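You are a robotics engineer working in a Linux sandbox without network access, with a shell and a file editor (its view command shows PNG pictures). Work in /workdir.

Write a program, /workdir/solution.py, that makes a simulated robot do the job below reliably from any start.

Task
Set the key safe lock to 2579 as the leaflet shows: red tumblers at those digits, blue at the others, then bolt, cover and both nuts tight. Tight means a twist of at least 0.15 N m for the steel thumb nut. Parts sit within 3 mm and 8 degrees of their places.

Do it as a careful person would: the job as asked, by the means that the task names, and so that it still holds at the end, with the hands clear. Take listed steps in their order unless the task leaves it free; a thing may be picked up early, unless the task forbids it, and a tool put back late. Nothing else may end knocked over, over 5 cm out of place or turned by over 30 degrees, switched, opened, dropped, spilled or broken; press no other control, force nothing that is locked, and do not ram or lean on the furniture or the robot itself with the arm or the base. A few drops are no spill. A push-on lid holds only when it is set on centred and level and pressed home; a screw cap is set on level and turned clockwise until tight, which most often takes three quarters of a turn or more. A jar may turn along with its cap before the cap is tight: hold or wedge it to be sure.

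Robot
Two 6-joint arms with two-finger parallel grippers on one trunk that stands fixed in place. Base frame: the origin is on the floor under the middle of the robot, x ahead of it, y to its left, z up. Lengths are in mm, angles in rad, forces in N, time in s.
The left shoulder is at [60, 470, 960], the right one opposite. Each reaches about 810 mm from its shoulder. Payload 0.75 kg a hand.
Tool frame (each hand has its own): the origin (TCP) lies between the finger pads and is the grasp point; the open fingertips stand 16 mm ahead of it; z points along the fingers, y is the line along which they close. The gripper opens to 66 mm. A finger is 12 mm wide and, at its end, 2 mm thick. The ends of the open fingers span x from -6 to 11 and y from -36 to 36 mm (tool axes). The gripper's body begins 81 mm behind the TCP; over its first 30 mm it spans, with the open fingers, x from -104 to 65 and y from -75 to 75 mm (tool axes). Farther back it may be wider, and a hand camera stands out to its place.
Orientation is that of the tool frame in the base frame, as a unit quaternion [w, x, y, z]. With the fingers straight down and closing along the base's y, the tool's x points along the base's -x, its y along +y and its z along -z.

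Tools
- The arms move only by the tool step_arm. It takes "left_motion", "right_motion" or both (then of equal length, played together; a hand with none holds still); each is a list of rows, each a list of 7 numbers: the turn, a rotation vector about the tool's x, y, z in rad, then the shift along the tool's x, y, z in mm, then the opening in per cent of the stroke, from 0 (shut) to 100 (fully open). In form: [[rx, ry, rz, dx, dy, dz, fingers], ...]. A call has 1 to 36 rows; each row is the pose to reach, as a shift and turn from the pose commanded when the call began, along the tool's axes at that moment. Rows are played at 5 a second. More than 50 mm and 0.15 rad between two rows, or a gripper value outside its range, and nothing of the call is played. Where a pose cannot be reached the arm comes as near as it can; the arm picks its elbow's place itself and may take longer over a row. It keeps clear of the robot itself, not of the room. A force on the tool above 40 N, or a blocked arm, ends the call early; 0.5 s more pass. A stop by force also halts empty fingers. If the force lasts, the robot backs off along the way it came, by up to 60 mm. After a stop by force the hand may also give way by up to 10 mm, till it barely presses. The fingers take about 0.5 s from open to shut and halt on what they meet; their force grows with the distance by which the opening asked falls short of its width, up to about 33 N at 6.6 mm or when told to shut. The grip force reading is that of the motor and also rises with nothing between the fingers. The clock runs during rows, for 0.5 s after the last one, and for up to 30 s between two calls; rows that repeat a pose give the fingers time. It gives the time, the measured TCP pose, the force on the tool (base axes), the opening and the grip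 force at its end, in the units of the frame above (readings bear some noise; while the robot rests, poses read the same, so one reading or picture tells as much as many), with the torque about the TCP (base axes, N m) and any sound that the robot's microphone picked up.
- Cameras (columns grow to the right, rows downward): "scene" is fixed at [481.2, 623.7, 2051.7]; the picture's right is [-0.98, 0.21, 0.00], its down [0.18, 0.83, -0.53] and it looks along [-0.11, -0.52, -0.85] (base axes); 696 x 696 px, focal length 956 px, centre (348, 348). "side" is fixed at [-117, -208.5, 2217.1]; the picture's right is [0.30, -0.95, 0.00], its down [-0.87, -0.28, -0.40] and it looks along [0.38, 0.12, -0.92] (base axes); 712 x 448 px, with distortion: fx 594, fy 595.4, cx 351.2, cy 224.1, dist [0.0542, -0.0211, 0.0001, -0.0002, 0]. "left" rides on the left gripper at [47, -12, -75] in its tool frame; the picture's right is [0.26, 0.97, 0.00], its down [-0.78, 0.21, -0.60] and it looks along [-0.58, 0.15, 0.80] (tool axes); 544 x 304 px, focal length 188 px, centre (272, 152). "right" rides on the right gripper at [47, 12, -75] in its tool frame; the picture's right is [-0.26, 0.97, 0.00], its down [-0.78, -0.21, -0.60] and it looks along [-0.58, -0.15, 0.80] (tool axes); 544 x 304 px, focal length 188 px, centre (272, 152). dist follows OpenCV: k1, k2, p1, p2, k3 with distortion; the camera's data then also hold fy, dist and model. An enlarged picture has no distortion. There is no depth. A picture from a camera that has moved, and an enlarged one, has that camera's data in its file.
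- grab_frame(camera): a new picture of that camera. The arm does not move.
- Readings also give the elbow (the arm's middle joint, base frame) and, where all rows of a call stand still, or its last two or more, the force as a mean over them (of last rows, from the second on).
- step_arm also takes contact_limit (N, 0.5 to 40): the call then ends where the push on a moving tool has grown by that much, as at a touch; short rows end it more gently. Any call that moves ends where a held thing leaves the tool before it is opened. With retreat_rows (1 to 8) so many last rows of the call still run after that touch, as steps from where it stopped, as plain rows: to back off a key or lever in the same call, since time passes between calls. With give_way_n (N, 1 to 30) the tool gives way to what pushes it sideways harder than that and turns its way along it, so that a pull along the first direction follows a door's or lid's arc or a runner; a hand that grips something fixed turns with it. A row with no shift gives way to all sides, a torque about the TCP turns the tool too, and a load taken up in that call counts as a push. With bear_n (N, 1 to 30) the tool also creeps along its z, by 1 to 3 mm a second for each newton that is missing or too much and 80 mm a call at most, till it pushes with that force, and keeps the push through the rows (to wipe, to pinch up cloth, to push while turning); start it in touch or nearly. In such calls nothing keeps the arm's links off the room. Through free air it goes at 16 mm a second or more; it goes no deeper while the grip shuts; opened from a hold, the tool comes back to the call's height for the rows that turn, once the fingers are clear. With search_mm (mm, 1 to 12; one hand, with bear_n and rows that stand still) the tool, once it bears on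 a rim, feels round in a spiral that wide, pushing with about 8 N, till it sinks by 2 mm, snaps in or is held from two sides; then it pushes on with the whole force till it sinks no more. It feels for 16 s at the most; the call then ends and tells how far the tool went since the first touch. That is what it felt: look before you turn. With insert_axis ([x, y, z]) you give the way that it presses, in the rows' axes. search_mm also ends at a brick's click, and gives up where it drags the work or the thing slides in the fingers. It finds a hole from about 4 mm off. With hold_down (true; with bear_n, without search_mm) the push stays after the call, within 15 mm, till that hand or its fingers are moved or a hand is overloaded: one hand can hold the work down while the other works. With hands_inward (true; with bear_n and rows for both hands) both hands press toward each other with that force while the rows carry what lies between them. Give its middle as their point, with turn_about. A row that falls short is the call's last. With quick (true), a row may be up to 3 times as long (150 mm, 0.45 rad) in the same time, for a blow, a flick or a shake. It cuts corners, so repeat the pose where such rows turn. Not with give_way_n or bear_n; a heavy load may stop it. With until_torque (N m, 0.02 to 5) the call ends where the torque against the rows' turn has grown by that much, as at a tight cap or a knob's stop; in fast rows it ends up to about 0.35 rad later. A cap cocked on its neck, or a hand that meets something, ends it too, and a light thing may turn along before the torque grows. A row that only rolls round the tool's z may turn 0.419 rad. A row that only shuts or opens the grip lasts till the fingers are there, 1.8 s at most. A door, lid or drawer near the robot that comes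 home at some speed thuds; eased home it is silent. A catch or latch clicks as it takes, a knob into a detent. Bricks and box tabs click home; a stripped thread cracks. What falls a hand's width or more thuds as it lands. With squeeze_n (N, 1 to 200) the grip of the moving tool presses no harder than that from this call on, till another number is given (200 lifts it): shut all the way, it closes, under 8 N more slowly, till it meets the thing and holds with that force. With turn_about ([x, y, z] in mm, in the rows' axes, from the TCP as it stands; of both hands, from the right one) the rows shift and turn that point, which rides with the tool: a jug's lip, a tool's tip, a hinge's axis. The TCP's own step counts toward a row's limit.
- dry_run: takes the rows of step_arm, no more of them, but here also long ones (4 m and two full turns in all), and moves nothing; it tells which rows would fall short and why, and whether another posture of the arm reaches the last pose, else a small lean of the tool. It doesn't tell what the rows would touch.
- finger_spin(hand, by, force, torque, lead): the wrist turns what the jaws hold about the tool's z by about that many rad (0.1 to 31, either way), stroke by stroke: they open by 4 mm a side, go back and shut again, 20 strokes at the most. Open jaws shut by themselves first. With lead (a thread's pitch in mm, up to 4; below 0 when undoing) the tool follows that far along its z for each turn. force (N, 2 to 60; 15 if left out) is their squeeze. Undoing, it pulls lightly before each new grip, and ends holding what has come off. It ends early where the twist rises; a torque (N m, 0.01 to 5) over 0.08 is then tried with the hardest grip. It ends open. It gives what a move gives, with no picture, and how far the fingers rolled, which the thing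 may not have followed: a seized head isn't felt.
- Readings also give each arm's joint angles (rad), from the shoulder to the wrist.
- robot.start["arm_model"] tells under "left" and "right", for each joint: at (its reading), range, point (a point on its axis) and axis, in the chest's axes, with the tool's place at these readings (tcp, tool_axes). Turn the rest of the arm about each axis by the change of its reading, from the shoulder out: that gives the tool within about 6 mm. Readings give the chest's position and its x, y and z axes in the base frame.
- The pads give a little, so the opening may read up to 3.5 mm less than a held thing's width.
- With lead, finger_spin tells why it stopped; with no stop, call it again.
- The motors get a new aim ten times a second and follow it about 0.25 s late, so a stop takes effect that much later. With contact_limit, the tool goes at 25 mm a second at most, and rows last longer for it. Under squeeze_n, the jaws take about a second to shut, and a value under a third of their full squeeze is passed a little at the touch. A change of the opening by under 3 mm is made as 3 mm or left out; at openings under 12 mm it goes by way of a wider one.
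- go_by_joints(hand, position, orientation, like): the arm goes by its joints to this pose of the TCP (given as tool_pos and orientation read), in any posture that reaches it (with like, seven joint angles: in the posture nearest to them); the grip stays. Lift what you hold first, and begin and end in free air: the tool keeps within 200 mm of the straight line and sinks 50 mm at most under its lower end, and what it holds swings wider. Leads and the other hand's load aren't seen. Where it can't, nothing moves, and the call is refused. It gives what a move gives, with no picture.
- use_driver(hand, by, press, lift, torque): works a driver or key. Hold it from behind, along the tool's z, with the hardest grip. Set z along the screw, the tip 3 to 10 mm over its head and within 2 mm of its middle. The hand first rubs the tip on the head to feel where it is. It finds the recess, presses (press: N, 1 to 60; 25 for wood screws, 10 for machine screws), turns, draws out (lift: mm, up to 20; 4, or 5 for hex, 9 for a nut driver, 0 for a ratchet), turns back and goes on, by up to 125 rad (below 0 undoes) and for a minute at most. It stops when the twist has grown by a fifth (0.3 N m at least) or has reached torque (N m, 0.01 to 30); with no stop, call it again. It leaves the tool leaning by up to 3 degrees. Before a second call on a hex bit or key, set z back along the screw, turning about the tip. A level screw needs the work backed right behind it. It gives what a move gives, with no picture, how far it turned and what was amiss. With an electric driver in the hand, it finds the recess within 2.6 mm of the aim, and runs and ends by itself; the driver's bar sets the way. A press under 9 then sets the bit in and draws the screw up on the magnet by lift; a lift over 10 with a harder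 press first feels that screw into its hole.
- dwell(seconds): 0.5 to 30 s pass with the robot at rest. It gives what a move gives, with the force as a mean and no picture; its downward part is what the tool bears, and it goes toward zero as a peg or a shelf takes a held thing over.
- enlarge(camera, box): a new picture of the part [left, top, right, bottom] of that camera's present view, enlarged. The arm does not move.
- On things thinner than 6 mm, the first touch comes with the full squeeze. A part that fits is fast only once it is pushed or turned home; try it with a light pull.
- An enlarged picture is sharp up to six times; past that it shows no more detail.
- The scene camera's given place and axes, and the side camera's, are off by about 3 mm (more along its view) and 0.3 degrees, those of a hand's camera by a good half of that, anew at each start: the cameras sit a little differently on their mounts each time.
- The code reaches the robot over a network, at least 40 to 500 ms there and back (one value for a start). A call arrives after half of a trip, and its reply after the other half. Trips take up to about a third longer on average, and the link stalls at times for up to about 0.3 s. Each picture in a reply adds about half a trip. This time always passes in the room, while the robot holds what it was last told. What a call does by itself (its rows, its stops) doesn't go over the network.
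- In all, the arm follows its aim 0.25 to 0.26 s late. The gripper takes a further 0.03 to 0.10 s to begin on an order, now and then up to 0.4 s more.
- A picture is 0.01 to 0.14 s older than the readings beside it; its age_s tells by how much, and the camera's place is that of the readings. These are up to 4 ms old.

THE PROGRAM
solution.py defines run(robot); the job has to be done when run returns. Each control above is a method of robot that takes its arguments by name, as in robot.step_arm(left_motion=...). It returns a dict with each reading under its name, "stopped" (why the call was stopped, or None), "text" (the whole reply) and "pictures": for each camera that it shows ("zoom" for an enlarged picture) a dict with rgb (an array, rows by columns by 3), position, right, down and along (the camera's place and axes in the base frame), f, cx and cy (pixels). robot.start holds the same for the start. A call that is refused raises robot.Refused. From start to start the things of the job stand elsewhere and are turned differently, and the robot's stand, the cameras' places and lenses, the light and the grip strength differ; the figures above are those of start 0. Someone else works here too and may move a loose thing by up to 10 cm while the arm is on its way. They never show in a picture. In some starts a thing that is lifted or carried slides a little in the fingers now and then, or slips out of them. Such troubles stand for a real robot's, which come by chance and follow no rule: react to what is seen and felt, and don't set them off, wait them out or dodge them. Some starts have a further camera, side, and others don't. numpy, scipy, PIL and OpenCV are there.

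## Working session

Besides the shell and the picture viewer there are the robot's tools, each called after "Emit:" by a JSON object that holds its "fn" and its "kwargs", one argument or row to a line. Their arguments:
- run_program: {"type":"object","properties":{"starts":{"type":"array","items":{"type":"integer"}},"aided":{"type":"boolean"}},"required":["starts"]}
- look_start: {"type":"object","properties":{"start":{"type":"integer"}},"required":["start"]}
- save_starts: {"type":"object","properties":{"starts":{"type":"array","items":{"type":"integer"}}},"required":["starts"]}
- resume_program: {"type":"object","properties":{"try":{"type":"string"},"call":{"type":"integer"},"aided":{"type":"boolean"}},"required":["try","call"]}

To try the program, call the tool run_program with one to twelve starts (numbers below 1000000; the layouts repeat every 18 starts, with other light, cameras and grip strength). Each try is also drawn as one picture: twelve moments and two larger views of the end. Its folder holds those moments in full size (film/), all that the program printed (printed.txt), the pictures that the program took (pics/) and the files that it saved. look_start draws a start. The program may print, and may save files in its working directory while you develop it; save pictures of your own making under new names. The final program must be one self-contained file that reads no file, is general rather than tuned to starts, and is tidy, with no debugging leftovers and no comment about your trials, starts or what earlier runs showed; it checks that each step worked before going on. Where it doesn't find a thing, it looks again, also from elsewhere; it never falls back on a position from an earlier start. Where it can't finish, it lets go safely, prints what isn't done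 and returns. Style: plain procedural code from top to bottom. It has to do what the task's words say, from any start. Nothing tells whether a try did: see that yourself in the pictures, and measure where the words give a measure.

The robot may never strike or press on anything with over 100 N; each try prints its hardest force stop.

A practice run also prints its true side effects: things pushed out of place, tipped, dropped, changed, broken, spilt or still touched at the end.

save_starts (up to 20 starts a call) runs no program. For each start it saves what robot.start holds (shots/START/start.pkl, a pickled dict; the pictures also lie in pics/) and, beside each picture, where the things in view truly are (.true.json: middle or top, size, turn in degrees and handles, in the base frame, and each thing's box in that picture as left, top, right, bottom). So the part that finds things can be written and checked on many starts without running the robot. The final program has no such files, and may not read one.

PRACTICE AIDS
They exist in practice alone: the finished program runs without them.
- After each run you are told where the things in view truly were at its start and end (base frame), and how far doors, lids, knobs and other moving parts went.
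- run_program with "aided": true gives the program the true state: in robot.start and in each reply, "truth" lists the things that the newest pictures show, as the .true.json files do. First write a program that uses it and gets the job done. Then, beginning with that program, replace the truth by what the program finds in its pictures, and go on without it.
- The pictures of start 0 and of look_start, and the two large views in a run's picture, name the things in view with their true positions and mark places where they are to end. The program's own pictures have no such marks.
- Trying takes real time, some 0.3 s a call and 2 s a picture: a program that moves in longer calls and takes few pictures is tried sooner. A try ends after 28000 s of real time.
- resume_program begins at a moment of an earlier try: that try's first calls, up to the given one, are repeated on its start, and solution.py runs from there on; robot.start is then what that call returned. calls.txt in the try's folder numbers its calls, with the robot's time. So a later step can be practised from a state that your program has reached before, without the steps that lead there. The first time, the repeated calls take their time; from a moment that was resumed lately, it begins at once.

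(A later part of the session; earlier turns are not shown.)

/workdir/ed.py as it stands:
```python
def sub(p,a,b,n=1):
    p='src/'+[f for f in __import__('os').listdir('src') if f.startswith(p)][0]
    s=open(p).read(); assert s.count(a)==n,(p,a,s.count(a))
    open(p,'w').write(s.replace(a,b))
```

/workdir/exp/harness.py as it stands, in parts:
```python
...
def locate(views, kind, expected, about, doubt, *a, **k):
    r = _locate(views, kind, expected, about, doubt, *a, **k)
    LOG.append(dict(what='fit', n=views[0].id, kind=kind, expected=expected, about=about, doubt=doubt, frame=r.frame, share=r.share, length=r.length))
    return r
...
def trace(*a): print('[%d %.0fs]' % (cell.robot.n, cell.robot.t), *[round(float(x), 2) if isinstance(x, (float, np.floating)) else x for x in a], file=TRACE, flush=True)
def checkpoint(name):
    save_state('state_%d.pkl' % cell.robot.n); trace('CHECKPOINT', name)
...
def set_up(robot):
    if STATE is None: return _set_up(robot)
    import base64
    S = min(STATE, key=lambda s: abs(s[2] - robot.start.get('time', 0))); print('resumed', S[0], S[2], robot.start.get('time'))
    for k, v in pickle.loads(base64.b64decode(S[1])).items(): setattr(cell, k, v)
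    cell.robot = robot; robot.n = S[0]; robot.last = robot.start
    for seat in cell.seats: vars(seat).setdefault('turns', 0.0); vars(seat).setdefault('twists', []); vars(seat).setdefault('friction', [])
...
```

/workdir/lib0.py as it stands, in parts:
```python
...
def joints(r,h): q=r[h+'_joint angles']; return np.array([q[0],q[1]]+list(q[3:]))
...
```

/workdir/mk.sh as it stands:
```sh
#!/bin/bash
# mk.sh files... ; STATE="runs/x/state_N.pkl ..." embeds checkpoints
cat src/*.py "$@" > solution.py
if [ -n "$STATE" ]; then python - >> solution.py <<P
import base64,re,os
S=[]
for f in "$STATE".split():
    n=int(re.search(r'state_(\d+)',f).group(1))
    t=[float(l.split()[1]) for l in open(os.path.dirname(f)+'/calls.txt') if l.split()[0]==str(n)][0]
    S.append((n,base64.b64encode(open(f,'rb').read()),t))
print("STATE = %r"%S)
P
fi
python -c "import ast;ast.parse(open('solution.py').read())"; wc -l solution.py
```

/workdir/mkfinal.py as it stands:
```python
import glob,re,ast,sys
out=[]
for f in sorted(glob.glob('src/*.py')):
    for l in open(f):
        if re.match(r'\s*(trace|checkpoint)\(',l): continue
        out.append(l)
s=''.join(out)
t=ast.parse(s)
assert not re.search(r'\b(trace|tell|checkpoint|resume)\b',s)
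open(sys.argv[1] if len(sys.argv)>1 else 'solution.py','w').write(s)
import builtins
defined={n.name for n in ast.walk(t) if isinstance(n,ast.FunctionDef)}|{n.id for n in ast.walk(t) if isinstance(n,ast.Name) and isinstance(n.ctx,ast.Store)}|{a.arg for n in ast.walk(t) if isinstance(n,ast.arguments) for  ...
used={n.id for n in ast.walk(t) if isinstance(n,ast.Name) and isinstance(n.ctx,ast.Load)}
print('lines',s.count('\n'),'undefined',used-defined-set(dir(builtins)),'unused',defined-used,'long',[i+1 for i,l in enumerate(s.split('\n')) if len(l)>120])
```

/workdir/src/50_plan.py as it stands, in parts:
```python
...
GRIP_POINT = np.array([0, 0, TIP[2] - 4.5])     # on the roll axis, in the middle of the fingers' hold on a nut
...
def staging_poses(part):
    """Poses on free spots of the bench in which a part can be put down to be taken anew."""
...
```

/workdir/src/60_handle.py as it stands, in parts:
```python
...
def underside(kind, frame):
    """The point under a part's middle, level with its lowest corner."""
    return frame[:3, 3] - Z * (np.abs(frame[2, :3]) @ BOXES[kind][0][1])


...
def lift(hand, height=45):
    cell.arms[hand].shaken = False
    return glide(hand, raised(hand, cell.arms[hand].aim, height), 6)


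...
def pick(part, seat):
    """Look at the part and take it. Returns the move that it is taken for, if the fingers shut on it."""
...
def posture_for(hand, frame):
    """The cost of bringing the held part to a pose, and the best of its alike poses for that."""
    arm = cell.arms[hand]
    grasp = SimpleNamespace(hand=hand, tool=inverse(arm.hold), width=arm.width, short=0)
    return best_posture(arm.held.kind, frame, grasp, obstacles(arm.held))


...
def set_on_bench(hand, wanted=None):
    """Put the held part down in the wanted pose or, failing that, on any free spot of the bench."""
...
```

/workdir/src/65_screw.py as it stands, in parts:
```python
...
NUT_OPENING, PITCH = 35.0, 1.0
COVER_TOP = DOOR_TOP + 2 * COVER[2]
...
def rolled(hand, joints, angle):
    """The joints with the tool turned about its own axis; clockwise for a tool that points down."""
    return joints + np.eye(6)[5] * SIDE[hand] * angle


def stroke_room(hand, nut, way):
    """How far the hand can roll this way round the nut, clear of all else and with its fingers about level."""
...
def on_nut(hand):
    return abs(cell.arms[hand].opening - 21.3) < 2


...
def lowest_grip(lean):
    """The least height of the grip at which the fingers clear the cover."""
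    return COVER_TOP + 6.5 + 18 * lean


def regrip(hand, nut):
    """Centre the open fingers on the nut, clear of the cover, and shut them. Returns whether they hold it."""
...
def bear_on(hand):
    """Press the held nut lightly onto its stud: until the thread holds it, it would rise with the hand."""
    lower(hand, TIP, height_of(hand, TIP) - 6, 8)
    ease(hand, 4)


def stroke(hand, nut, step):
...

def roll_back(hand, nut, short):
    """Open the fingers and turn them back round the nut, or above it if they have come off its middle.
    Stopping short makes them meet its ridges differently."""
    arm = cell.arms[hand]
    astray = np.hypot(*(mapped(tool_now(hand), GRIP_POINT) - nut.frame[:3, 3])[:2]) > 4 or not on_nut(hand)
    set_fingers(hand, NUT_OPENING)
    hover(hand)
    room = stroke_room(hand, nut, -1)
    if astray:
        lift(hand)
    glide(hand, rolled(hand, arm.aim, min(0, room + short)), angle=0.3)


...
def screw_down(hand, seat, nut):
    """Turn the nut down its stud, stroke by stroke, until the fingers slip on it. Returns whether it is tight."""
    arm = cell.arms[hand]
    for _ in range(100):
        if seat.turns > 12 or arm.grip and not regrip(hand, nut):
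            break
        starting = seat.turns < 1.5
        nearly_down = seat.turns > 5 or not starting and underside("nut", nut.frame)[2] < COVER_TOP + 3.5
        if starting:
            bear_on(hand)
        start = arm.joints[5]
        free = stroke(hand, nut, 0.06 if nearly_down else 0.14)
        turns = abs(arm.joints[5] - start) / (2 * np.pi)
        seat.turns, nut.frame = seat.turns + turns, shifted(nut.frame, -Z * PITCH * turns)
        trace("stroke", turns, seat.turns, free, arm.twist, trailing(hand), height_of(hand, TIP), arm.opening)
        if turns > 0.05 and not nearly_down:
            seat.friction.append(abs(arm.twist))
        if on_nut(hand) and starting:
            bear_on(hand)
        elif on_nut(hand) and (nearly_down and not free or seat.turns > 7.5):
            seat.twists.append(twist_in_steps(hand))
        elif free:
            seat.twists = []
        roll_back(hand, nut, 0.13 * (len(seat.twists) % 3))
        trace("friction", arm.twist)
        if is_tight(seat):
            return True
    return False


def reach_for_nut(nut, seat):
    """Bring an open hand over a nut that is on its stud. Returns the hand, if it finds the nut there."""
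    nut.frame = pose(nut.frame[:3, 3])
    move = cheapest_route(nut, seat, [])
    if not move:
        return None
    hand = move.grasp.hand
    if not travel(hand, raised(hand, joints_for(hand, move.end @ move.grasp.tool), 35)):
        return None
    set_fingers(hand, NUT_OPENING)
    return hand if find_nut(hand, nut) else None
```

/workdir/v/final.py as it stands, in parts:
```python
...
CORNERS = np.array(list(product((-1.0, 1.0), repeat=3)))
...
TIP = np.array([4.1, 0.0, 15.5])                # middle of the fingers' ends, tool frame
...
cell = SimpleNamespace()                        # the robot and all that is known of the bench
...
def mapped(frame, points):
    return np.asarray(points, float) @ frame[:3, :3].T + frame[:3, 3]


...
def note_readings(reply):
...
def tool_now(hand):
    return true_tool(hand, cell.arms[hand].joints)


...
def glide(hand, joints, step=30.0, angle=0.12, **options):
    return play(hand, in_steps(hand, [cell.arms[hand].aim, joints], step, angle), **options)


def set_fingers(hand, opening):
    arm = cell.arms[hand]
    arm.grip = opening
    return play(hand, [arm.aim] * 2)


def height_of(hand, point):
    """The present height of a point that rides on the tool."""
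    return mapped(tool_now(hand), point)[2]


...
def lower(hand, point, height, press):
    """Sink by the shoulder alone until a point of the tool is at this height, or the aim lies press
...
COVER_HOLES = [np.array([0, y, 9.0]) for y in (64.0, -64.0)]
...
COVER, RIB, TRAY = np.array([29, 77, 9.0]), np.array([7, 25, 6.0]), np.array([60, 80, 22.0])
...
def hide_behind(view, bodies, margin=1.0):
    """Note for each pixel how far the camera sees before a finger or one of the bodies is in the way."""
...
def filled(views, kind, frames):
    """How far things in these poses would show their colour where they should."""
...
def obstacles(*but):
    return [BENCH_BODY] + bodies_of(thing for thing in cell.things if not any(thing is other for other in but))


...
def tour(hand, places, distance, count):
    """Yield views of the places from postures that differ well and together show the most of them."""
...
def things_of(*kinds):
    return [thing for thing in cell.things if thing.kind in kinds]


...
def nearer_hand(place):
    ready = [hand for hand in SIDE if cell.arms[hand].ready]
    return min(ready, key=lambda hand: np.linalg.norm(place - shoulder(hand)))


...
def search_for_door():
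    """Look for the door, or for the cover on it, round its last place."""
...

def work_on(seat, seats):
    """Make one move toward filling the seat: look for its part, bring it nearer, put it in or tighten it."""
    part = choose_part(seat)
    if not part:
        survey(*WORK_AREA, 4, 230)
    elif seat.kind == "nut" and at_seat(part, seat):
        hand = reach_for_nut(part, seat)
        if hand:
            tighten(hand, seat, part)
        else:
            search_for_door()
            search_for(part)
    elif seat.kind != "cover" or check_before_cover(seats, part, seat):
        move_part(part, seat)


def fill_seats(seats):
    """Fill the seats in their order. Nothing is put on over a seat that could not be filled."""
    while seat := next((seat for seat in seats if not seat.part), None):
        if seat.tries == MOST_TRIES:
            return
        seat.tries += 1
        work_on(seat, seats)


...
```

```bash
cd /workdir && python - <<'E'
from ed import sub
sub('65','''    """Press the held nut lightly onto its stud: until the thread holds it, it would rise with the hand."""
    lower(hand, TIP, height_of(hand, TIP) - 6, 8)
''','''    """Press the held nut lightly onto its stud: until the thread holds it, it would rise with the hand.
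    The fingers stay clear of the cover."""
    lowest = lowest_grip(np.hypot(*tool_now(hand)[:2, 2]))
    lower(hand, GRIP_POINT, max(lowest, height_of(hand, GRIP_POINT) - 6), 8)
''')
sub('65','''def roll_back(hand, nut, short):
    """Open the fingers and turn them back round the nut, or above it if they have come off its middle.
    Stopping short makes them meet its ridges differently."""''','''def roll_back(hand, nut, way, short):
    """Open the fingers and turn them back round the nut, or above it if they have come off its middle.
    Stopping short makes them meet its ridges differently."""''')
sub('65','''    room = stroke_room(hand, nut, -1)
    if astray:
        lift(hand)
    glide(hand, rolled(hand, arm.aim, min(0, room + short)), angle=0.3)
''','''    room = abs(stroke_room(hand, nut, way))
    if astray:
        lift(hand)
    glide(hand, rolled(hand, arm.aim, way * max(0, room - short)), angle=0.3)
''')
sub('65','roll_back(hand, nut, 0.13 *','roll_back(hand, nut, -1, 0.13 *')
sub('65','''def reach_for_nut(''','''def screw_off(hand, nut):
    """Turn the nut back up its stud, and on until it must be off the thread. Returns whether it is."""
    arm, spare_turns = cell.arms[hand], 3.0
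    for count in range(60):
        if spare_turns < 0 or not regrip(hand, nut):
            break
        start = arm.joints[5]
        glide(hand, rolled(hand, arm.aim, stroke_room(hand, nut, -1)))
        if underside("nut", nut.frame)[2] > COVER_TOP + 4 and arm.twist > -0.14 and on_nut(hand):
            spare_turns -= abs(arm.joints[5] - start) / (2 * np.pi)
        trace("unscrew", abs(arm.joints[5] - start) / (2 * np.pi), spare_turns, arm.twist, nut.frame[2, 3], height_of(hand, TIP), arm.opening)
        roll_back(hand, nut, 1, 0.13 * (count % 3))
    set_fingers(hand, NUT_OPENING)
    lift(hand)
    return spare_turns < 0


def reach_for_nut(''')
sub('70','''def fill_seats(seats):
    """Fill the seats in their order. Nothing is put on over a seat that could not be filled."""
''','''def cover_shifted(cover, nut):
    """Whether views from several sides show the cover's hole beside a nut instead of under it."""
    views = list(tour(nearer_hand(nut.frame[:3, 3]), mapped(cover.frame, CORNERS * (COVER + 12)), 180, 3))
    found = {}
    for part in (cover, nut):
        for view in views:
            hide_behind(view, obstacles(part), 0.3)
        found[part.kind] = locate(views, part.kind, part.frame, part.frame, [3, 3, 1.5, 0.008, 0.008, 0.02], 1.0)
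    offsets = mapped(found["cover"].frame, COVER_HOLES) - found["nut"].frame[:3, 3]
    trace("under nut", [(f.share, f.length, f.change[:3]) for f in found.values()], offsets[np.hypot(*offsets.T[:2]).argmin()])
    if min(match.share for match in found.values()) < 0.6 or np.hypot(*offsets.T[:2]).min() < 3:
        return False
    cover.frame = found["cover"].frame
    return True


def take_off(part, seat):
    """Take a nut or the cover off its seat and put it on the bench. Returns whether that worked."""
    if part.kind == "nut":
        hand = reach_for_nut(part, seat)
        if not hand or not screw_off(hand, part):
            return False
    move = pick(part, seat)
    if move:
        hand, part.seated = move.grasp.hand, False
        set_on_bench(hand, min(staging_poses(part), key=lambda frame: posture_for(hand, frame)[0], default=None))
    return bool(move)


def keep_cover_home(seats, nut):
    """See that the cover is still in place under a tight nut. If not, take the nuts and the cover off
    to begin anew with them. Returns whether the work can go on."""
    cover = things_of("cover")[0]
    if not (cover_shifted(cover, nut) and cover_shifted(cover, nut)):
        return True
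    mounted = [(seat.part, seat) for seat in seats if seat.part and seat.kind in ("cover", "nut")]
    for _, seat in mounted:
        seat.part = None
    return all(any(take_off(part, seat) for _ in range(3)) for part, seat in reversed(mounted))


def fill_seats(seats):
    """Fill the seats in their order. Nothing is put on over a seat that could not be filled."""
''')
sub('70','''        work_on(seat, seats)


def run''','''        work_on(seat, seats)
        if seat.kind == "nut" and seat.part:
            checkpoint("inspect")
            if not keep_cover_home(seats, seat.part):
                return


def run''')
E
./mk.sh exp/harness.py; python mkfinal.py /tmp/f.py
```

```text
1959 solution.py
lines 1871 undefined set() unused {'_', 'run'} long []
```

Emit:
{"fn": "run_program", "kwargs": {
  "starts": [45,103]
}}

```text
start 45: the program ran to its end; ended at 2110 s after 1076 calls; force stops 0; side effects: none; picture: runs/047_start45/film.png
truly, at the start (base frame, mm): blue tumbler middle [387.0, -4.0, 925.0], turned -90.0 degrees; red tumbler middle [516.0, 51.0, 919.0], turned 98.0 degrees; blue tumbler middle [281.0, -9.0, 919.0], turned -6.0 degrees; blue tumbler middle [285.0, 160.0, 919.0], turned -59.0 degrees; red tumbler middle [339.0, 30.0, 925.0], turned -90.0 degrees; blue tumbler middle [277.0, 130.0, 919.0], turned 51.0 degrees; red tumbler middle [286.0, -108.0, 919.0], turned 179.0 degrees; blue tumbler middle [274.0, 41.0, 919.0], turned 103.0 degrees; red tumbler middle [450.0, 74.0, 919.0], turned -90.0 degrees; blue tumbler middle [387.0, 30.0, 925.0], turned -90.0 degrees; brass latch bolt middle [274.0, -429.0, 919.0], turned -95.0 degrees; black lock cover middle [337.0, -453.0, 920.0], turned -91.0 degrees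; steel thumb nut middle [422.0, -325.0, 912.0], turned 5.0 degrees; steel thumb nut middle [348.0, -333.0, 912.0], turned 39.0 degrees; key safe door middle [373.0, -196.0, 934.0], turned -90.0 degrees; tumbler block middle [363.0, 30.0, 912.0], turned -90.0 degrees
truly, at the end (base frame, mm): blue tumbler middle [394.0, -146.0, 933.0], turned -92.0 degrees; red tumbler middle [359.0, -167.0, 933.0], turned 89.0 degrees; blue tumbler middle [392.0, -190.0, 933.0], turned -91.0 degrees; blue tumbler middle [357.0, -233.0, 933.0], turned 89.0 degrees; red tumbler middle [391.0, -234.0, 933.0], turned 88.0 degrees; blue tumbler middle [358.0, -189.0, 933.0], turned -91.0 degrees; red tumbler middle [393.0, -168.0, 933.0], turned -92.0 degrees; blue tumbler middle [360.0, -145.0, 933.0], turned 88.0 degrees; red tumbler middle [358.0, -211.0, 933.0], turned -91.0 degrees; blue tumbler middle [392.0, -212.0, 933.0], turned 89.0 degrees; brass latch bolt middle [373.0, -279.0, 933.0], turned -91.0 degrees; black lock cover middle [375.0, -190.0, 948.0], turned -92.0 degrees; steel thumb nut middle [377.0, -126.0, 959.0], turned 87.0 degrees; steel thumb nut middle [374.0, -253.0, 959.0], turned -88.0 degrees; rubber grommet middle [300.0, -583.0, 910.0], turned -90.0 degrees; red push cap middle [353.0, -583.0, 911.0], turned -90.0 degrees
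truly, parts that move: guide book drawer slides from 0 (shut) to 275 (open) mm: 0 at the start, 0 to 0 on the way, 0 at the end
The lock is set to 2579 and both nuts are tight.
calls 1076 time 2110.2

start 103: the program ran to its end; ended at 2692 s after 1717 calls; force stops 0; side effects: none; picture: runs/047_start103/film.png
truly, at the start (base frame, mm): blue tumbler middle [487.0, 96.0, 925.0], turned -90.0 degrees; red tumbler middle [487.0, 198.0, 925.0], turned -90.0 degrees; blue tumbler middle [381.0, 61.0, 919.0], turned -132.0 degrees; blue tumbler middle [364.0, 219.0, 919.0], turned -150.0 degrees; red tumbler middle [388.0, 24.0, 919.0], turned 175.0 degrees; blue tumbler middle [516.0, 23.0, 919.0], turned -80.0 degrees; red tumbler middle [546.0, 83.0, 919.0], turned 39.0 degrees; blue tumbler middle [467.0, 24.0, 919.0], turned -82.0 degrees; red tumbler middle [389.0, 111.0, 919.0], turned 180.0 degrees; blue tumbler middle [518.0, 165.0, 919.0], turned -93.0 degrees; brass latch bolt middle [397.0, -442.0, 919.0], turned 2.0 degrees; black lock cover middle [478.0, -301.0, 920.0], turned 82.0 degrees; steel thumb nut middle [386.0, -194.0, 912.0], turned -8.0 degrees; steel thumb nut middle [401.0, -364.0, 912.0], turned -43.0 degrees; tumbler block middle [463.0, 130.0, 912.0], turned -90.0 degrees; key safe door middle [473.0, -96.0, 934.0], turned -90.0 degrees
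truly, at the end (base frame, mm): blue tumbler middle [497.0, -70.0, 933.0], turned -95.0 degrees; red tumbler middle [462.0, -90.0, 933.0], turned -95.0 degrees; blue tumbler middle [495.0, -93.0, 933.0], turned -95.0 degrees; blue tumbler middle [463.0, -68.0, 933.0], turned 85.0 degrees; red tumbler middle [499.0, -49.0, 933.0], turned 85.0 degrees; blue tumbler middle [501.0, -27.0, 933.0], turned -95.0 degrees; red tumbler middle [493.0, -114.0, 933.0], turned 85.0 degrees; blue tumbler middle [460.0, -112.0, 933.0], turned 85.0 degrees; red tumbler middle [465.0, -46.0, 933.0], turned 85.0 degrees; blue tumbler middle [467.0, -24.0, 933.0], turned -95.0 degrees; brass latch bolt middle [473.0, -159.0, 933.0], turned 85.0 degrees; black lock cover middle [481.0, -69.0, 948.0], turned 86.0 degrees; steel thumb nut middle [486.0, -5.0, 959.0], turned 83.0 degrees; steel thumb nut middle [475.0, -133.0, 959.0], turned 7.0 degrees; rubber grommet middle [400.0, -483.0, 910.0], turned -90.0 degrees; rubber grommet middle [400.0, -528.0, 910.0], turned -90.0 degrees
truly, parts that move: guide book drawer slides from 0 (shut) to 275 (open) mm: 0 at the start, 0 to 0 on the way, 0 at the end
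The lock is set to 2579 and both nuts are tight.
calls 1717 time 2692.2
```

```bash
cd /workdir; grep -h "under nut\|CHECKPOINT \(inspect\|left nut\|right nut\|cover\)" runs/047_start*/trace.txt | cut -c1-220; ls runs/047_start45/*.pkl | tr '\n' ' '; grep -c "stroke" runs/047_start103/trace.txt; grep "stroke" runs/047_start103/trace.txt | head -60
```

```text
[720 1273s] CHECKPOINT cover
[755 1330s] CHECKPOINT left nut
[932 1550s] CHECKPOINT left nut
[1527 2358s] CHECKPOINT inspect
[1535 2376s] under nut [(0.9768542815508433, 2115.018496356346, array([-0.36, -0.03,  0.02])), (0.9736725869127026, 359.7899989584715, array([ 0.14, -0.15,  0.59]))] [-0.43  0.13 -7.95]
[1535 2376s] CHECKPOINT right nut
[1706 2666s] CHECKPOINT inspect
[1714 2683s] under nut [(0.9642571479229586, 1998.0283797729617, array([-0.14,  0.38,  0.05])), (0.9774675138697779, 345.7056638703892, array([ 0.08, -0.19,  0.12]))] [ 0.19  0.53 -7.7 ]
[596 1154s] CHECKPOINT cover
[638 1234s] CHECKPOINT left nut
[826 1584s] CHECKPOINT inspect
[834 1604s] under nut [(0.9863585397943563, 2075.3084513475874, array([ 0.54,  0.09, -0.28])), (0.9739073382358163, 356.3720567640323, array([-0.33,  0.49,  0.33]))] [ 0.28 -0.57 -8.23]
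[834 1604s] CHECKPOINT right nut
[863 1668s] CHECKPOINT right nut
[898 1749s] CHECKPOINT right nut
[1065 2081s] CHECKPOINT inspect
[1073 2101s] under nut [(0.9968858431828334, 1943.8101135190918, array([ 0.66,  0.2 , -0.28])), (0.9626986415035258, 330.3780398065791, array([-0.42,  0.07,  0.33]))] [-0.52 -0.23 -7.96]
runs/047_start45/log.pkl runs/047_start45/state.pkl runs/047_start45/state_1065.pkl runs/047_start45/state_110.pkl runs/047_start45/state_146.pkl runs/047_start45/state_165.pkl runs/047_start45/state_183.pkl runs/047_start45/state_214.pkl runs/047_start45/state_246.pkl runs/047_start45/state_279.pkl runs/047_start45/state_311.pkl runs/047_start45/state_343.pkl runs/047_start45/state_379.pkl runs/047_start45/state_419.pkl runs/047_start45/state_453.pkl runs/047_start45/state_495.pkl runs/047_start45/state_525.pkl runs/047_start45/state_560.pkl runs/047_start45/state_596.pkl runs/047_start45/state_638.pkl runs/047_start45/state_77.pkl runs/047_start45/state_826.pkl runs/047_start45/state_834.pkl runs/047_start45/state_863.pkl runs/047_start45/state_898.pkl 50
[786 1388s] stroke 0.01 0.01 True 0.12 4.1 964.96 21.1
[829 1442s] stroke 0.1 0.11 True 0.06 7.27 960.66 23.1
[851 1464s] stroke 0.2 0.31 False 0.16 4.78 954.86 22.1
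[872 1490s] stroke 0.2 0.52 True 0.09 2.54 959.17 22.1
[985 1634s] stroke 0.1 0.62 True 0.1 3.6 963.56 22.1
[1027 1675s] stroke 0.2 0.82 False 0.16 2.6 962.72 22.1
[1048 1696s] stroke 0.2 1.02 True 0.09 1.1 956.86 21.8
[1071 1722s] stroke 0.21 1.23 True 0.13 1.63 958.28 22.1
[1100 1756s] stroke 0.2 1.43 False 0.14 4.76 959.57 22.1
[1126 1786s] stroke 0.2 1.64 False 0.14 5.06 959.28 22.1
[1137 1799s] stroke 0.2 1.84 False 0.16 -1.6 957.65 21.8
[1158 1828s] stroke 0.19 2.03 False 0.15 -0.9 962.91 21.8
[1167 1839s] stroke 0.2 2.23 False 0.15 1.2 961.46 21.8
[1173 1848s] stroke 0.2 2.43 False 0.14 0.1 961.45 22.1
[1179 1857s] stroke 0.2 2.63 True 0.14 0.6 961.85 21.8
[1189 1869s] stroke 0.2 2.82 True 0.08 0.6 960.46 22.1
[1195 1878s] stroke 0.2 3.03 False 0.14 0.6 959.46 22.1
[1201 1887s] stroke 0.2 3.23 True 0.13 -0.3 960.06 22.1
[1207 1896s] stroke 0.2 3.43 True 0.11 1.1 960.06 22.1
[1213 1906s] stroke 0.21 3.63 True 0.13 0.3 957.57 22.1
[1227 1928s] stroke 0.21 3.84 True 0.13 0.3 961.57 21.8
[1238 1941s] stroke 0.2 4.04 False 0.16 0.5 959.76 22.1
[1244 1950s] stroke 0.2 4.25 False 0.16 1.0 960.46 21.8
[1251 1964s] stroke 0.2 4.45 True 0.09 -0.2 961.26 21.8
[1262 1980s] stroke 0.18 4.63 False 0.15 -1.06 958.38 21.8
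[1276 2001s] stroke 0.18 4.81 True 0.1 0.1 961.35 21.8
[1283 2015s] stroke 0.21 5.02 True 0.1 -0.1 957.87 22.1
[1290 2028s] stroke 0.21 5.23 True 0.1 -0.7 959.29 22.1
[1297 2042s] stroke 0.21 5.43 True 0.04 0.5 962.05 21.4
[1304 2056s] stroke 0.2 5.63 True 0.11 0.9 961.95 21.4
[1311 2071s] stroke 0.21 5.84 True 0.09 0.4 961.95 21.4
[1318 2085s] stroke 0.21 6.04 True 0.13 0.2 959.86 21.8
[1332 2107s] stroke 0.07 6.11 False -0.13 0.0 960.88 21.1
[1345 2122s] stroke 0.06 6.17 False -0.07 0.0 961.76 21.1
[1380 2152s] stroke 0.06 6.23 False -0.08 0.0 960.56 21.1
[1403 2179s] stroke 0.03 6.25 False -0.1 0.0 958.9 22.4
[1416 2194s] stroke 0.07 6.33 False -0.03 0.0 960.5 0.0
[1435 2229s] stroke 0.08 6.4 False -0.03 0.0 960.97 0.0
[1467 2270s] stroke 0.07 6.47 False -0.11 0.0 960.63 21.1
[1480 2283s] stroke 0.04 6.51 False -0.06 0.0 960.14 21.1
[1493 2298s] stroke 0.08 6.59 False -0.1 0.0 960.34 21.1
[1569 2428s] stroke 0.45 0.45 True 0.03 11.11 960.93 22.1
[1602 2476s] stroke 0.88 1.33 True 0.06 8.12 964.66 21.8
[1622 2506s] stroke 0.88 2.21 True 0.06 9.93 960.95 21.1
[1633 2529s] stroke 0.88 3.1 True 0.09 -0.4 959.44 21.1
[1641 2548s] stroke 0.88 3.98 True 0.02 -0.3 960.25 21.1
[1651 2578s] stroke 0.88 4.86 True 0.06 -0.2 958.84 21.1
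[1661 2609s] stroke 0.88 5.74 True 0.08 0.0 958.24 21.1
[1668 2625s] stroke 0.23 5.98 False -0.09 0.0 957.08 21.4
[1691 2652s] stroke 0.0 5.98 False -0.12 0.0 959.56 21.1
```

```bash
cd /workdir && cat > exp/recover.py <<'E'


class Enough(Exception): pass
_checkpoint = checkpoint
def checkpoint(name):
    _checkpoint(name)
    if name == "left nut": raise Enough()
def _run(robot):
    set_up(robot)
    note_readings(robot.start)
    for hand, arm in cell.arms.items():
        arm.aim, arm.bias, arm.shaken = arm.joints.copy(), np.zeros(6), False
    cell.arms["right"].grip = 50
    seats = cell.seats
    search_for_door()
    print("kept", keep_cover_home(seats, seats[-2].part))
    fill_seats(seats)
E
STATE="runs/047_start45/state_826.pkl" ./mk.sh exp/harness.py exp/recover.py; sed -n 1328,1334p runs/030_start45/calls.txt
```

```text
1977 solution.py
1328 2131.9 s step_arm
1329 2134.3 s step_arm
1330 2135.7 s step_arm
1331 2135.9 s enlarge
1332 2136.4 s enlarge
1333 2145.3 s step_arm
1334 2148.1 s step_arm
```

Emit:
{"fn": "resume_program", "kwargs": {
  "try": "030_start45",
  "call": 1332
}}

```text
start 45: the program ran to its end; ended at 4678 s after 1030 calls; force stops 2, the hardest at 53 N; side effects: none; picture: runs/048_start45/film.png
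truly, at the start (base frame, mm): blue tumbler middle [387.0, -4.0, 925.0], turned -90.0 degrees; red tumbler middle [516.0, 51.0, 919.0], turned 98.0 degrees; blue tumbler middle [281.0, -9.0, 919.0], turned -6.0 degrees; blue tumbler middle [285.0, 160.0, 919.0], turned -59.0 degrees; red tumbler middle [339.0, 30.0, 925.0], turned -90.0 degrees; blue tumbler middle [277.0, 130.0, 919.0], turned 51.0 degrees; red tumbler middle [286.0, -108.0, 919.0], turned 179.0 degrees; blue tumbler middle [274.0, 41.0, 919.0], turned 103.0 degrees; red tumbler middle [450.0, 74.0, 919.0], turned -90.0 degrees; blue tumbler middle [387.0, 30.0, 925.0], turned -90.0 degrees; brass latch bolt middle [274.0, -429.0, 919.0], turned -95.0 degrees; black lock cover middle [337.0, -453.0, 920.0], turned -91.0 degrees; steel thumb nut middle [422.0, -325.0, 912.0], turned 5.0 degrees; steel thumb nut middle [348.0, -333.0, 912.0], turned 39.0 degrees; key safe door middle [373.0, -196.0, 934.0], turned -90.0 degrees; tumbler block middle [363.0, 30.0, 912.0], turned -90.0 degrees
truly, at the end (base frame, mm): blue tumbler middle [228.0, -408.0, 933.0], turned 0.0 degrees; red tumbler middle [294.0, -442.0, 933.0], turned 179.0 degrees; blue tumbler middle [272.0, -408.0, 933.0], turned -1.0 degrees; blue tumbler middle [316.0, -443.0, 933.0], turned 179.0 degrees; red tumbler middle [316.0, -409.0, 933.0], turned 179.0 degrees; blue tumbler middle [272.0, -442.0, 933.0], turned 179.0 degrees; red tumbler middle [250.0, -409.0, 933.0], turned -1.0 degrees; blue tumbler middle [228.0, -442.0, 933.0], turned 179.0 degrees; red tumbler middle [250.0, -442.0, 933.0], turned 179.0 degrees; blue tumbler middle [294.0, -408.0, 933.0], turned 180.0 degrees; brass latch bolt middle [362.0,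 -426.0, 933.0], turned 0.0 degrees; black lock cover middle [276.0, -422.0, 950.0], turned -1.0 degrees; steel thumb nut middle [279.0, -136.0, 912.0], turned 69.0 degrees; steel thumb nut middle [348.0, -333.0, 912.0], turned 39.0 degrees; key tray middle [418.0, 250.0, 927.0], turned -85.0 degrees; door key middle [418.0, 250.0, 912.0], turned -70.0 degrees
truly, parts that move: guide book drawer slides from 0 (shut) to 275 (open) mm: 0 at the start, 0 to 0 on the way, 0 at the end
resumed 826 1584.9 2136.4
kept True
calls 1856 time 4677.8
```

```bash
cd /workdir; grep -v "settle\|lower\|regrip\|\] nut " runs/048_start45/trace.txt | head -90 | cut -c1-200
```

```text
[835 2159s] door search 0.51 0.85 [ 1.34 -5.84  0.  ]
[843 2180s] under nut [(0.9886534063055029, 2122.8414750833977, array([0.57, 0.19, 2.34])), (0.9966627507291379, 332.28989698506024, array([-3.66,  3.5 ,  3.52]))] [ 3.83 -3.66 -8.64]
[851 2202s] under nut [(0.9720051811963515, 2021.725576918182, array([ 0.25, -0.62,  0.07])), (0.987343592360614, 361.28864926690034, array([-3.68,  4.18,  3.3 ]))] [ 3.64 -3.68 -8.62]
[884 2258s] unscrew 0.07 3.0 -0.22 963.02 964.71 20.7
[901 2289s] !! step_arm stopped in row 11 (right hand): the held thing left the tool; the commanded pose is now the measured one []
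[901 2289s] unscrew 0.18 3.0 0.02 962.63 964.29 0.0
[918 2316s] !! step_arm stopped in row 13 (right hand): the held thing left the tool; the commanded pose is now the measured one []
[918 2316s] unscrew 0.22 3.0 0.02 962.87 958.19 0.0
[936 2350s] unscrew 0.83 2.17 -0.04 963.24 960.22 21.4
[944 2370s] unscrew 0.88 1.29 -0.04 963.84 962.75 22.0
[952 2391s] unscrew 0.87 0.42 -0.04 964.51 965.36 21.1
[970 2420s] unscrew 0.84 -0.42 -0.02 965.57 966.88 22.0
[975 2430s] plan nut right 22 2.97 True [-1.01 72.11 32.57] [-0.9  74.99 25.5 ]
[979 2440s] look nut 0.84 99.51 [0.91] [-1.23 -0.67  1.21] [ 0. -0.  1.]
[987 2453s] shut [ 0.18 -0.04  1.19  4.62  0.29 -1.14] 21.2
[990 2461s] hold 0.88 80.32 [ -1.4    0.24   1.64   4.41 -24.28  -2.54] 21.1
[1001 2478s] plan cover right 14 2.72 True [-0.94 11.42 11.42] [-0.13 11.    9.  ]
[1005 2488s] look cover 1.0 468.05 [0.85] [ 2.62 -7.14  0.23] [0.08 0.01 1.  ]
[1005 2488s] plan cover right 14 2.71 True [ 1.68  4.27 11.64] [-0.13 11.    9.  ]
[1008 2492s] look cover 0.99 453.3 [0.85] [ 0.   -0.2   0.07] [0.08 0.01 1.  ]
[1015 2503s] shut [ 0.5  -0.03  0.24  4.59  5.34 -4.26] 13.3
[1019 2511s] hold 0.83 232.05 [ -1.42   0.42  -0.13  51.62 138.49   1.76] 13.9
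[1020 2513s] !! step_arm stopped in row 3 (right hand): the force on the tool passed its limit at 53 N (the readings are from after the stop); the commanded pose is now the measured one []
[1022 2516s] !! step_arm stopped in row 3 (right hand): the force on the tool passed its limit at 41 N (the readings are from after the stop); the commanded pose is now the measured one []
[1024 2520s] CHECKPOINT cover
[1030 2532s] home red tumbler at 2 0.05 8.37 [ 0.04 -0.02 -0.27 -0.1   0.5  -0.32] [0.]
[1030 2532s] likeness 0.0
[1032 2534s] door 0.01 4.04 [-1.62 -0.18 -0.67 -0.83  2.07  0.33]
[1033 2534s] door 0.19 77.67 [ 1.14  1.08  1.36  1.37  1.54 -1.3 ]
[1042 2554s] door search 0.1 0.38 [108.43 -85.11   0.  ]
[1049 2572s] home red tumbler at 2 0.02 4.65 [-0.01 -0.01  1.65  0.14 -0.22 -0.07] [0.]
[1049 2572s] likeness 0.0
[1059 2595s] CHECKPOINT red tumbler at 2
[1100 2694s] CHECKPOINT red tumbler at 2
[1142 2804s] CHECKPOINT red tumbler at 2
[1184 2914s] CHECKPOINT red tumbler at 2
[1226 3024s] CHECKPOINT red tumbler at 2
[1268 3135s] CHECKPOINT red tumbler at 2
[1310 3245s] CHECKPOINT red tumbler at 2
[1352 3355s] CHECKPOINT red tumbler at 2
[1394 3465s] CHECKPOINT red tumbler at 2
[1436 3575s] CHECKPOINT red tumbler at 2
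[1478 3684s] CHECKPOINT red tumbler at 2
[1520 3794s] CHECKPOINT red tumbler at 2
[1562 3904s] CHECKPOINT red tumbler at 2
[1604 4014s] CHECKPOINT red tumbler at 2
[1646 4125s] CHECKPOINT red tumbler at 2
[1688 4236s] CHECKPOINT red tumbler at 2
[1730 4345s] CHECKPOINT red tumbler at 2
[1772 4455s] CHECKPOINT red tumbler at 2
[1814 4566s] CHECKPOINT red tumbler at 2
```

View /workdir/runs/048_start45/film.png

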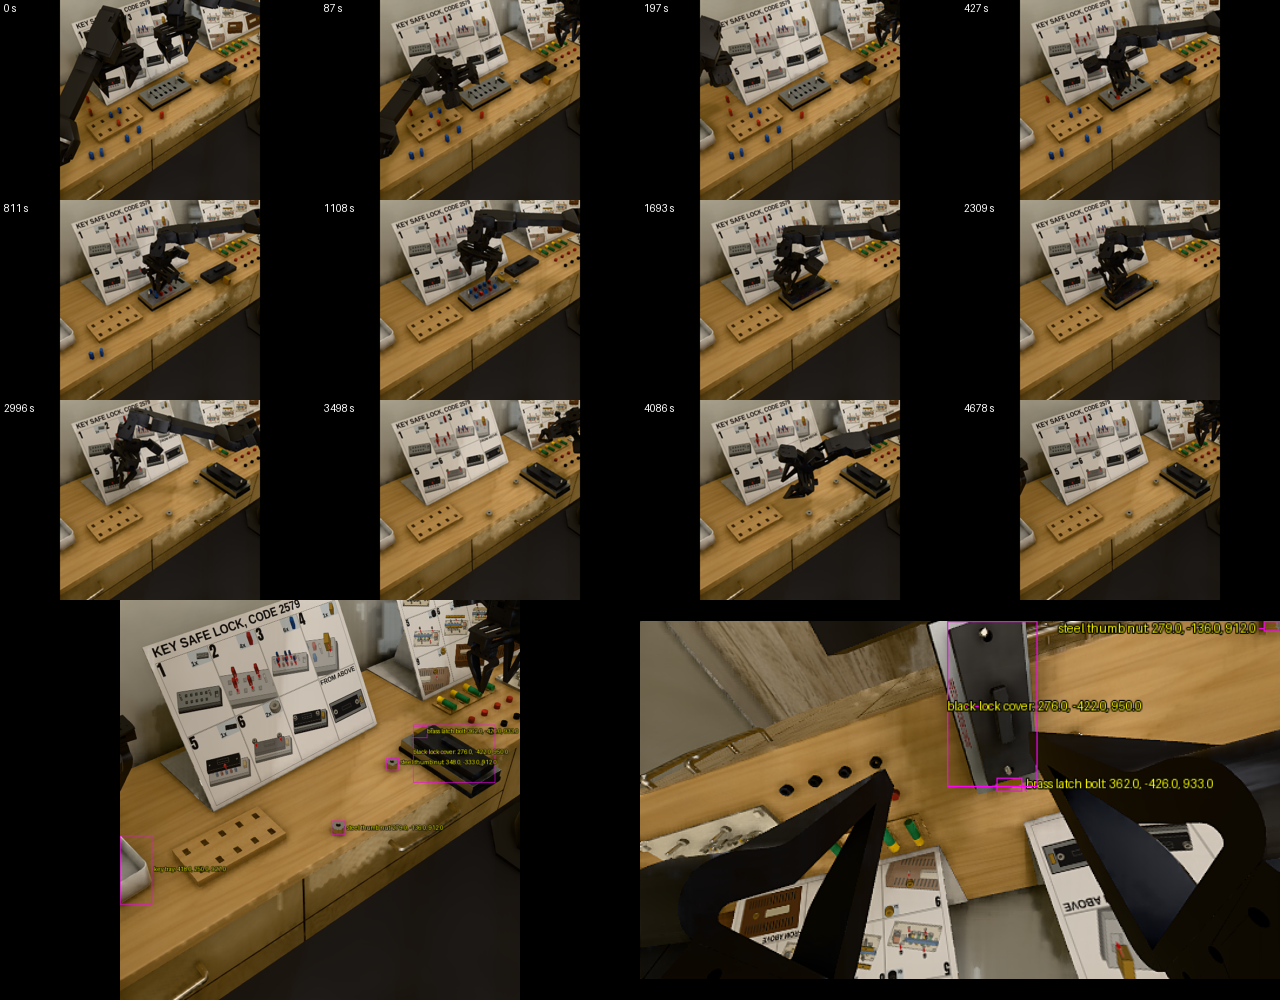

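```bash
cd /workdir && mkdir -p old/src_9_recovery && cp src/*.py old/src_9_recovery/ && cp old/src_8/65_screw.py old/src_8/70_job.py src/ && python - <<'E'
from ed import sub
sub('65','''    """Press the held nut lightly onto its stud: until the thread holds it, it would rise with the hand."""
    lower(hand, TIP, height_of(hand, TIP) - 6, 8)
''','''    """Press the held nut lightly onto its stud: until the thread holds it, it would rise with the hand.
    The fingers stay clear of the cover."""
    lowest = lowest_grip(np.hypot(*tool_now(hand)[:2, 2]))
    lower(hand, GRIP_POINT, max(lowest, height_of(hand, GRIP_POINT) - 6), 8)
''')
sub('70','''def fill_seats(seats):
    """Fill the seats in their order. Nothing is put on over a seat that could not be filled."""
''','''def cover_shifted(nut):
    """Whether views from several sides clearly show the cover's hole beside the nut instead of under it."""
    cover, found = things_of("cover")[0], {}
    views = list(tour(nearer_hand(nut.frame[:3, 3]), mapped(cover.frame, CORNERS * (COVER + 12)), 180, 3))
    for part in (cover, nut):
        for view in views:
            hide_behind(view, obstacles(part), 0.3)
        found[part.kind] = locate(views, part.kind, part.frame, part.frame, [3, 3, 1.5, 0.008, 0.008, 0.02], 1.0)
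    offsets = mapped(found["cover"].frame, COVER_HOLES) - found["nut"].frame[:3, 3]
    trace("under nut", [(f.share, f.length, f.change[:3]) for f in found.values()], offsets[np.hypot(*offsets.T[:2]).argmin()])
    return min(match.share for match in found.values()) > 0.8 and np.hypot(*offsets.T[:2]).min() > 3


def fill_seats(seats):
    """Fill the seats in their order. Nothing is put on over a seat that could not be filled. Where two looks
    agree that the cover has shifted under a nut, it is jammed on the studs and is left alone."""
''')
sub('70','''        work_on(seat, seats)


def run''','''        work_on(seat, seats)
        if seat.kind == "nut" and seat.part and all(cover_shifted(seat.part) for _ in range(2)):
            for undone in seats:
                if undone.kind in ("cover", "nut"):
                    undone.part = None
            return


def run''')
E
python mkfinal.py && cp solution.py old/final_9.py && mkdir -p old/src_9 && cp src/*.py old/src_9/ && diff old/final_8.py solution.py; python - <<'E'
from dev import *
print(locate([], 'cover', np.eye(4), np.eye(4), [3,3,1.5,.008,.008,.02], 1.0).share)
E
```

```text
lines 1830 undefined set() unused {'_', 'run'} long []
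1545,1546c1545,1548
<     """Press the held nut lightly onto its stud: until the thread holds it, it would rise with the hand."""
<     lower(hand, TIP, height_of(hand, TIP) - 6, 8)
---
>     """Press the held nut lightly onto its stud: until the thread holds it, it would rise with the hand.
>     The fingers stay clear of the cover."""
>     lowest = lowest_grip(np.hypot(*tool_now(hand)[:2, 2]))
>     lower(hand, GRIP_POINT, max(lowest, height_of(hand, GRIP_POINT) - 6), 8)
1792a1795,1806
> def cover_shifted(nut):
>     """Whether views from several sides clearly show the cover's hole beside the nut instead of under it."""
>     cover, found = things_of("cover")[0], {}
>     views = list(tour(nearer_hand(nut.frame[:3, 3]), mapped(cover.frame, CORNERS * (COVER + 12)), 180, 3))
>     for part in (cover, nut):
>         for view in views:
>             hide_behind(view, obstacles(part), 0.3)
>         found[part.kind] = locate(views, part.kind, part.frame, part.frame, [3, 3, 1.5, 0.008, 0.008, 0.02], 1.0)
>     offsets = mapped(found["cover"].frame, COVER_HOLES) - found["nut"].frame[:3, 3]
>     return min(match.share for match in found.values()) > 0.8 and np.hypot(*offsets.T[:2]).min() > 3
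> 
> 
1794c1808,1809
<     """Fill the seats in their order. Nothing is put on over a seat that could not be filled."""
---
>     """Fill the seats in their order. Nothing is put on over a seat that could not be filled. Where two looks
>     agree that the cover has shifted under a nut, it is jammed on the studs and is left alone."""
1799a1815,1819
>         if seat.kind == "nut" and seat.part and all(cover_shifted(seat.part) for _ in range(2)):
>             for undone in seats:
>                 if undone.kind in ("cover", "nut"):
>                     undone.part = None
>             return
0.0
```

```bash
cd /workdir && python - <<'E'
from ed import sub
sub('70','''Nothing is put on over a seat that could not be filled. Where two looks
    agree that the cover has shifted under a nut, it is jammed on the studs and is left alone."""''','''Nothing is put on over a seat that could not be filled, and the work
    ends where two looks agree that the cover has shifted under a nut."""''')
E
python mkfinal.py && cp solution.py old/final_9.py && cp src/*.py old/src_9/ && tail -42 solution.py; ls runs | grep -E "start(57|61|64|68|71|72|73|80|87|112|121|131)$"
```

```text
lines 1830 undefined set() unused {'_', 'run'} long []
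            search_for_door()
            search_for(part)
    elif seat.kind != "cover" or check_before_cover(seats, part, seat):
        move_part(part, seat)


def cover_shifted(nut):
    """Whether views from several sides clearly show the cover's hole beside the nut instead of under it."""
    cover, found = things_of("cover")[0], {}
    views = list(tour(nearer_hand(nut.frame[:3, 3]), mapped(cover.frame, CORNERS * (COVER + 12)), 180, 3))
    for part in (cover, nut):
        for view in views:
            hide_behind(view, obstacles(part), 0.3)
        found[part.kind] = locate(views, part.kind, part.frame, part.frame, [3, 3, 1.5, 0.008, 0.008, 0.02], 1.0)
    offsets = mapped(found["cover"].frame, COVER_HOLES) - found["nut"].frame[:3, 3]
    return min(match.share for match in found.values()) > 0.8 and np.hypot(*offsets.T[:2]).min() > 3


def fill_seats(seats):
    """Fill the seats in their order. Nothing is put on over a seat that could not be filled, and the work
    ends where two looks agree that the cover has shifted under a nut."""
    while seat := next((seat for seat in seats if not seat.part), None):
        if seat.tries == MOST_TRIES:
            return
        seat.tries += 1
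        work_on(seat, seats)
        if seat.kind == "nut" and seat.part and all(cover_shifted(seat.part) for _ in range(2)):
            for undone in seats:
                if undone.kind in ("cover", "nut"):
                    undone.part = None
            return


def run(robot):
    set_up(robot)
    seats = seats_in_order()
    if get_bearings() or get_bearings():
        fill_seats(seats)
    for hand in SIDE:
        park(hand)
    undone = [seat.name for seat in seats if not seat.part]
    print("Not done: " + ", ".join(undone) if undone else "The lock is set to " + CODE + " and both nuts are tight.")
```

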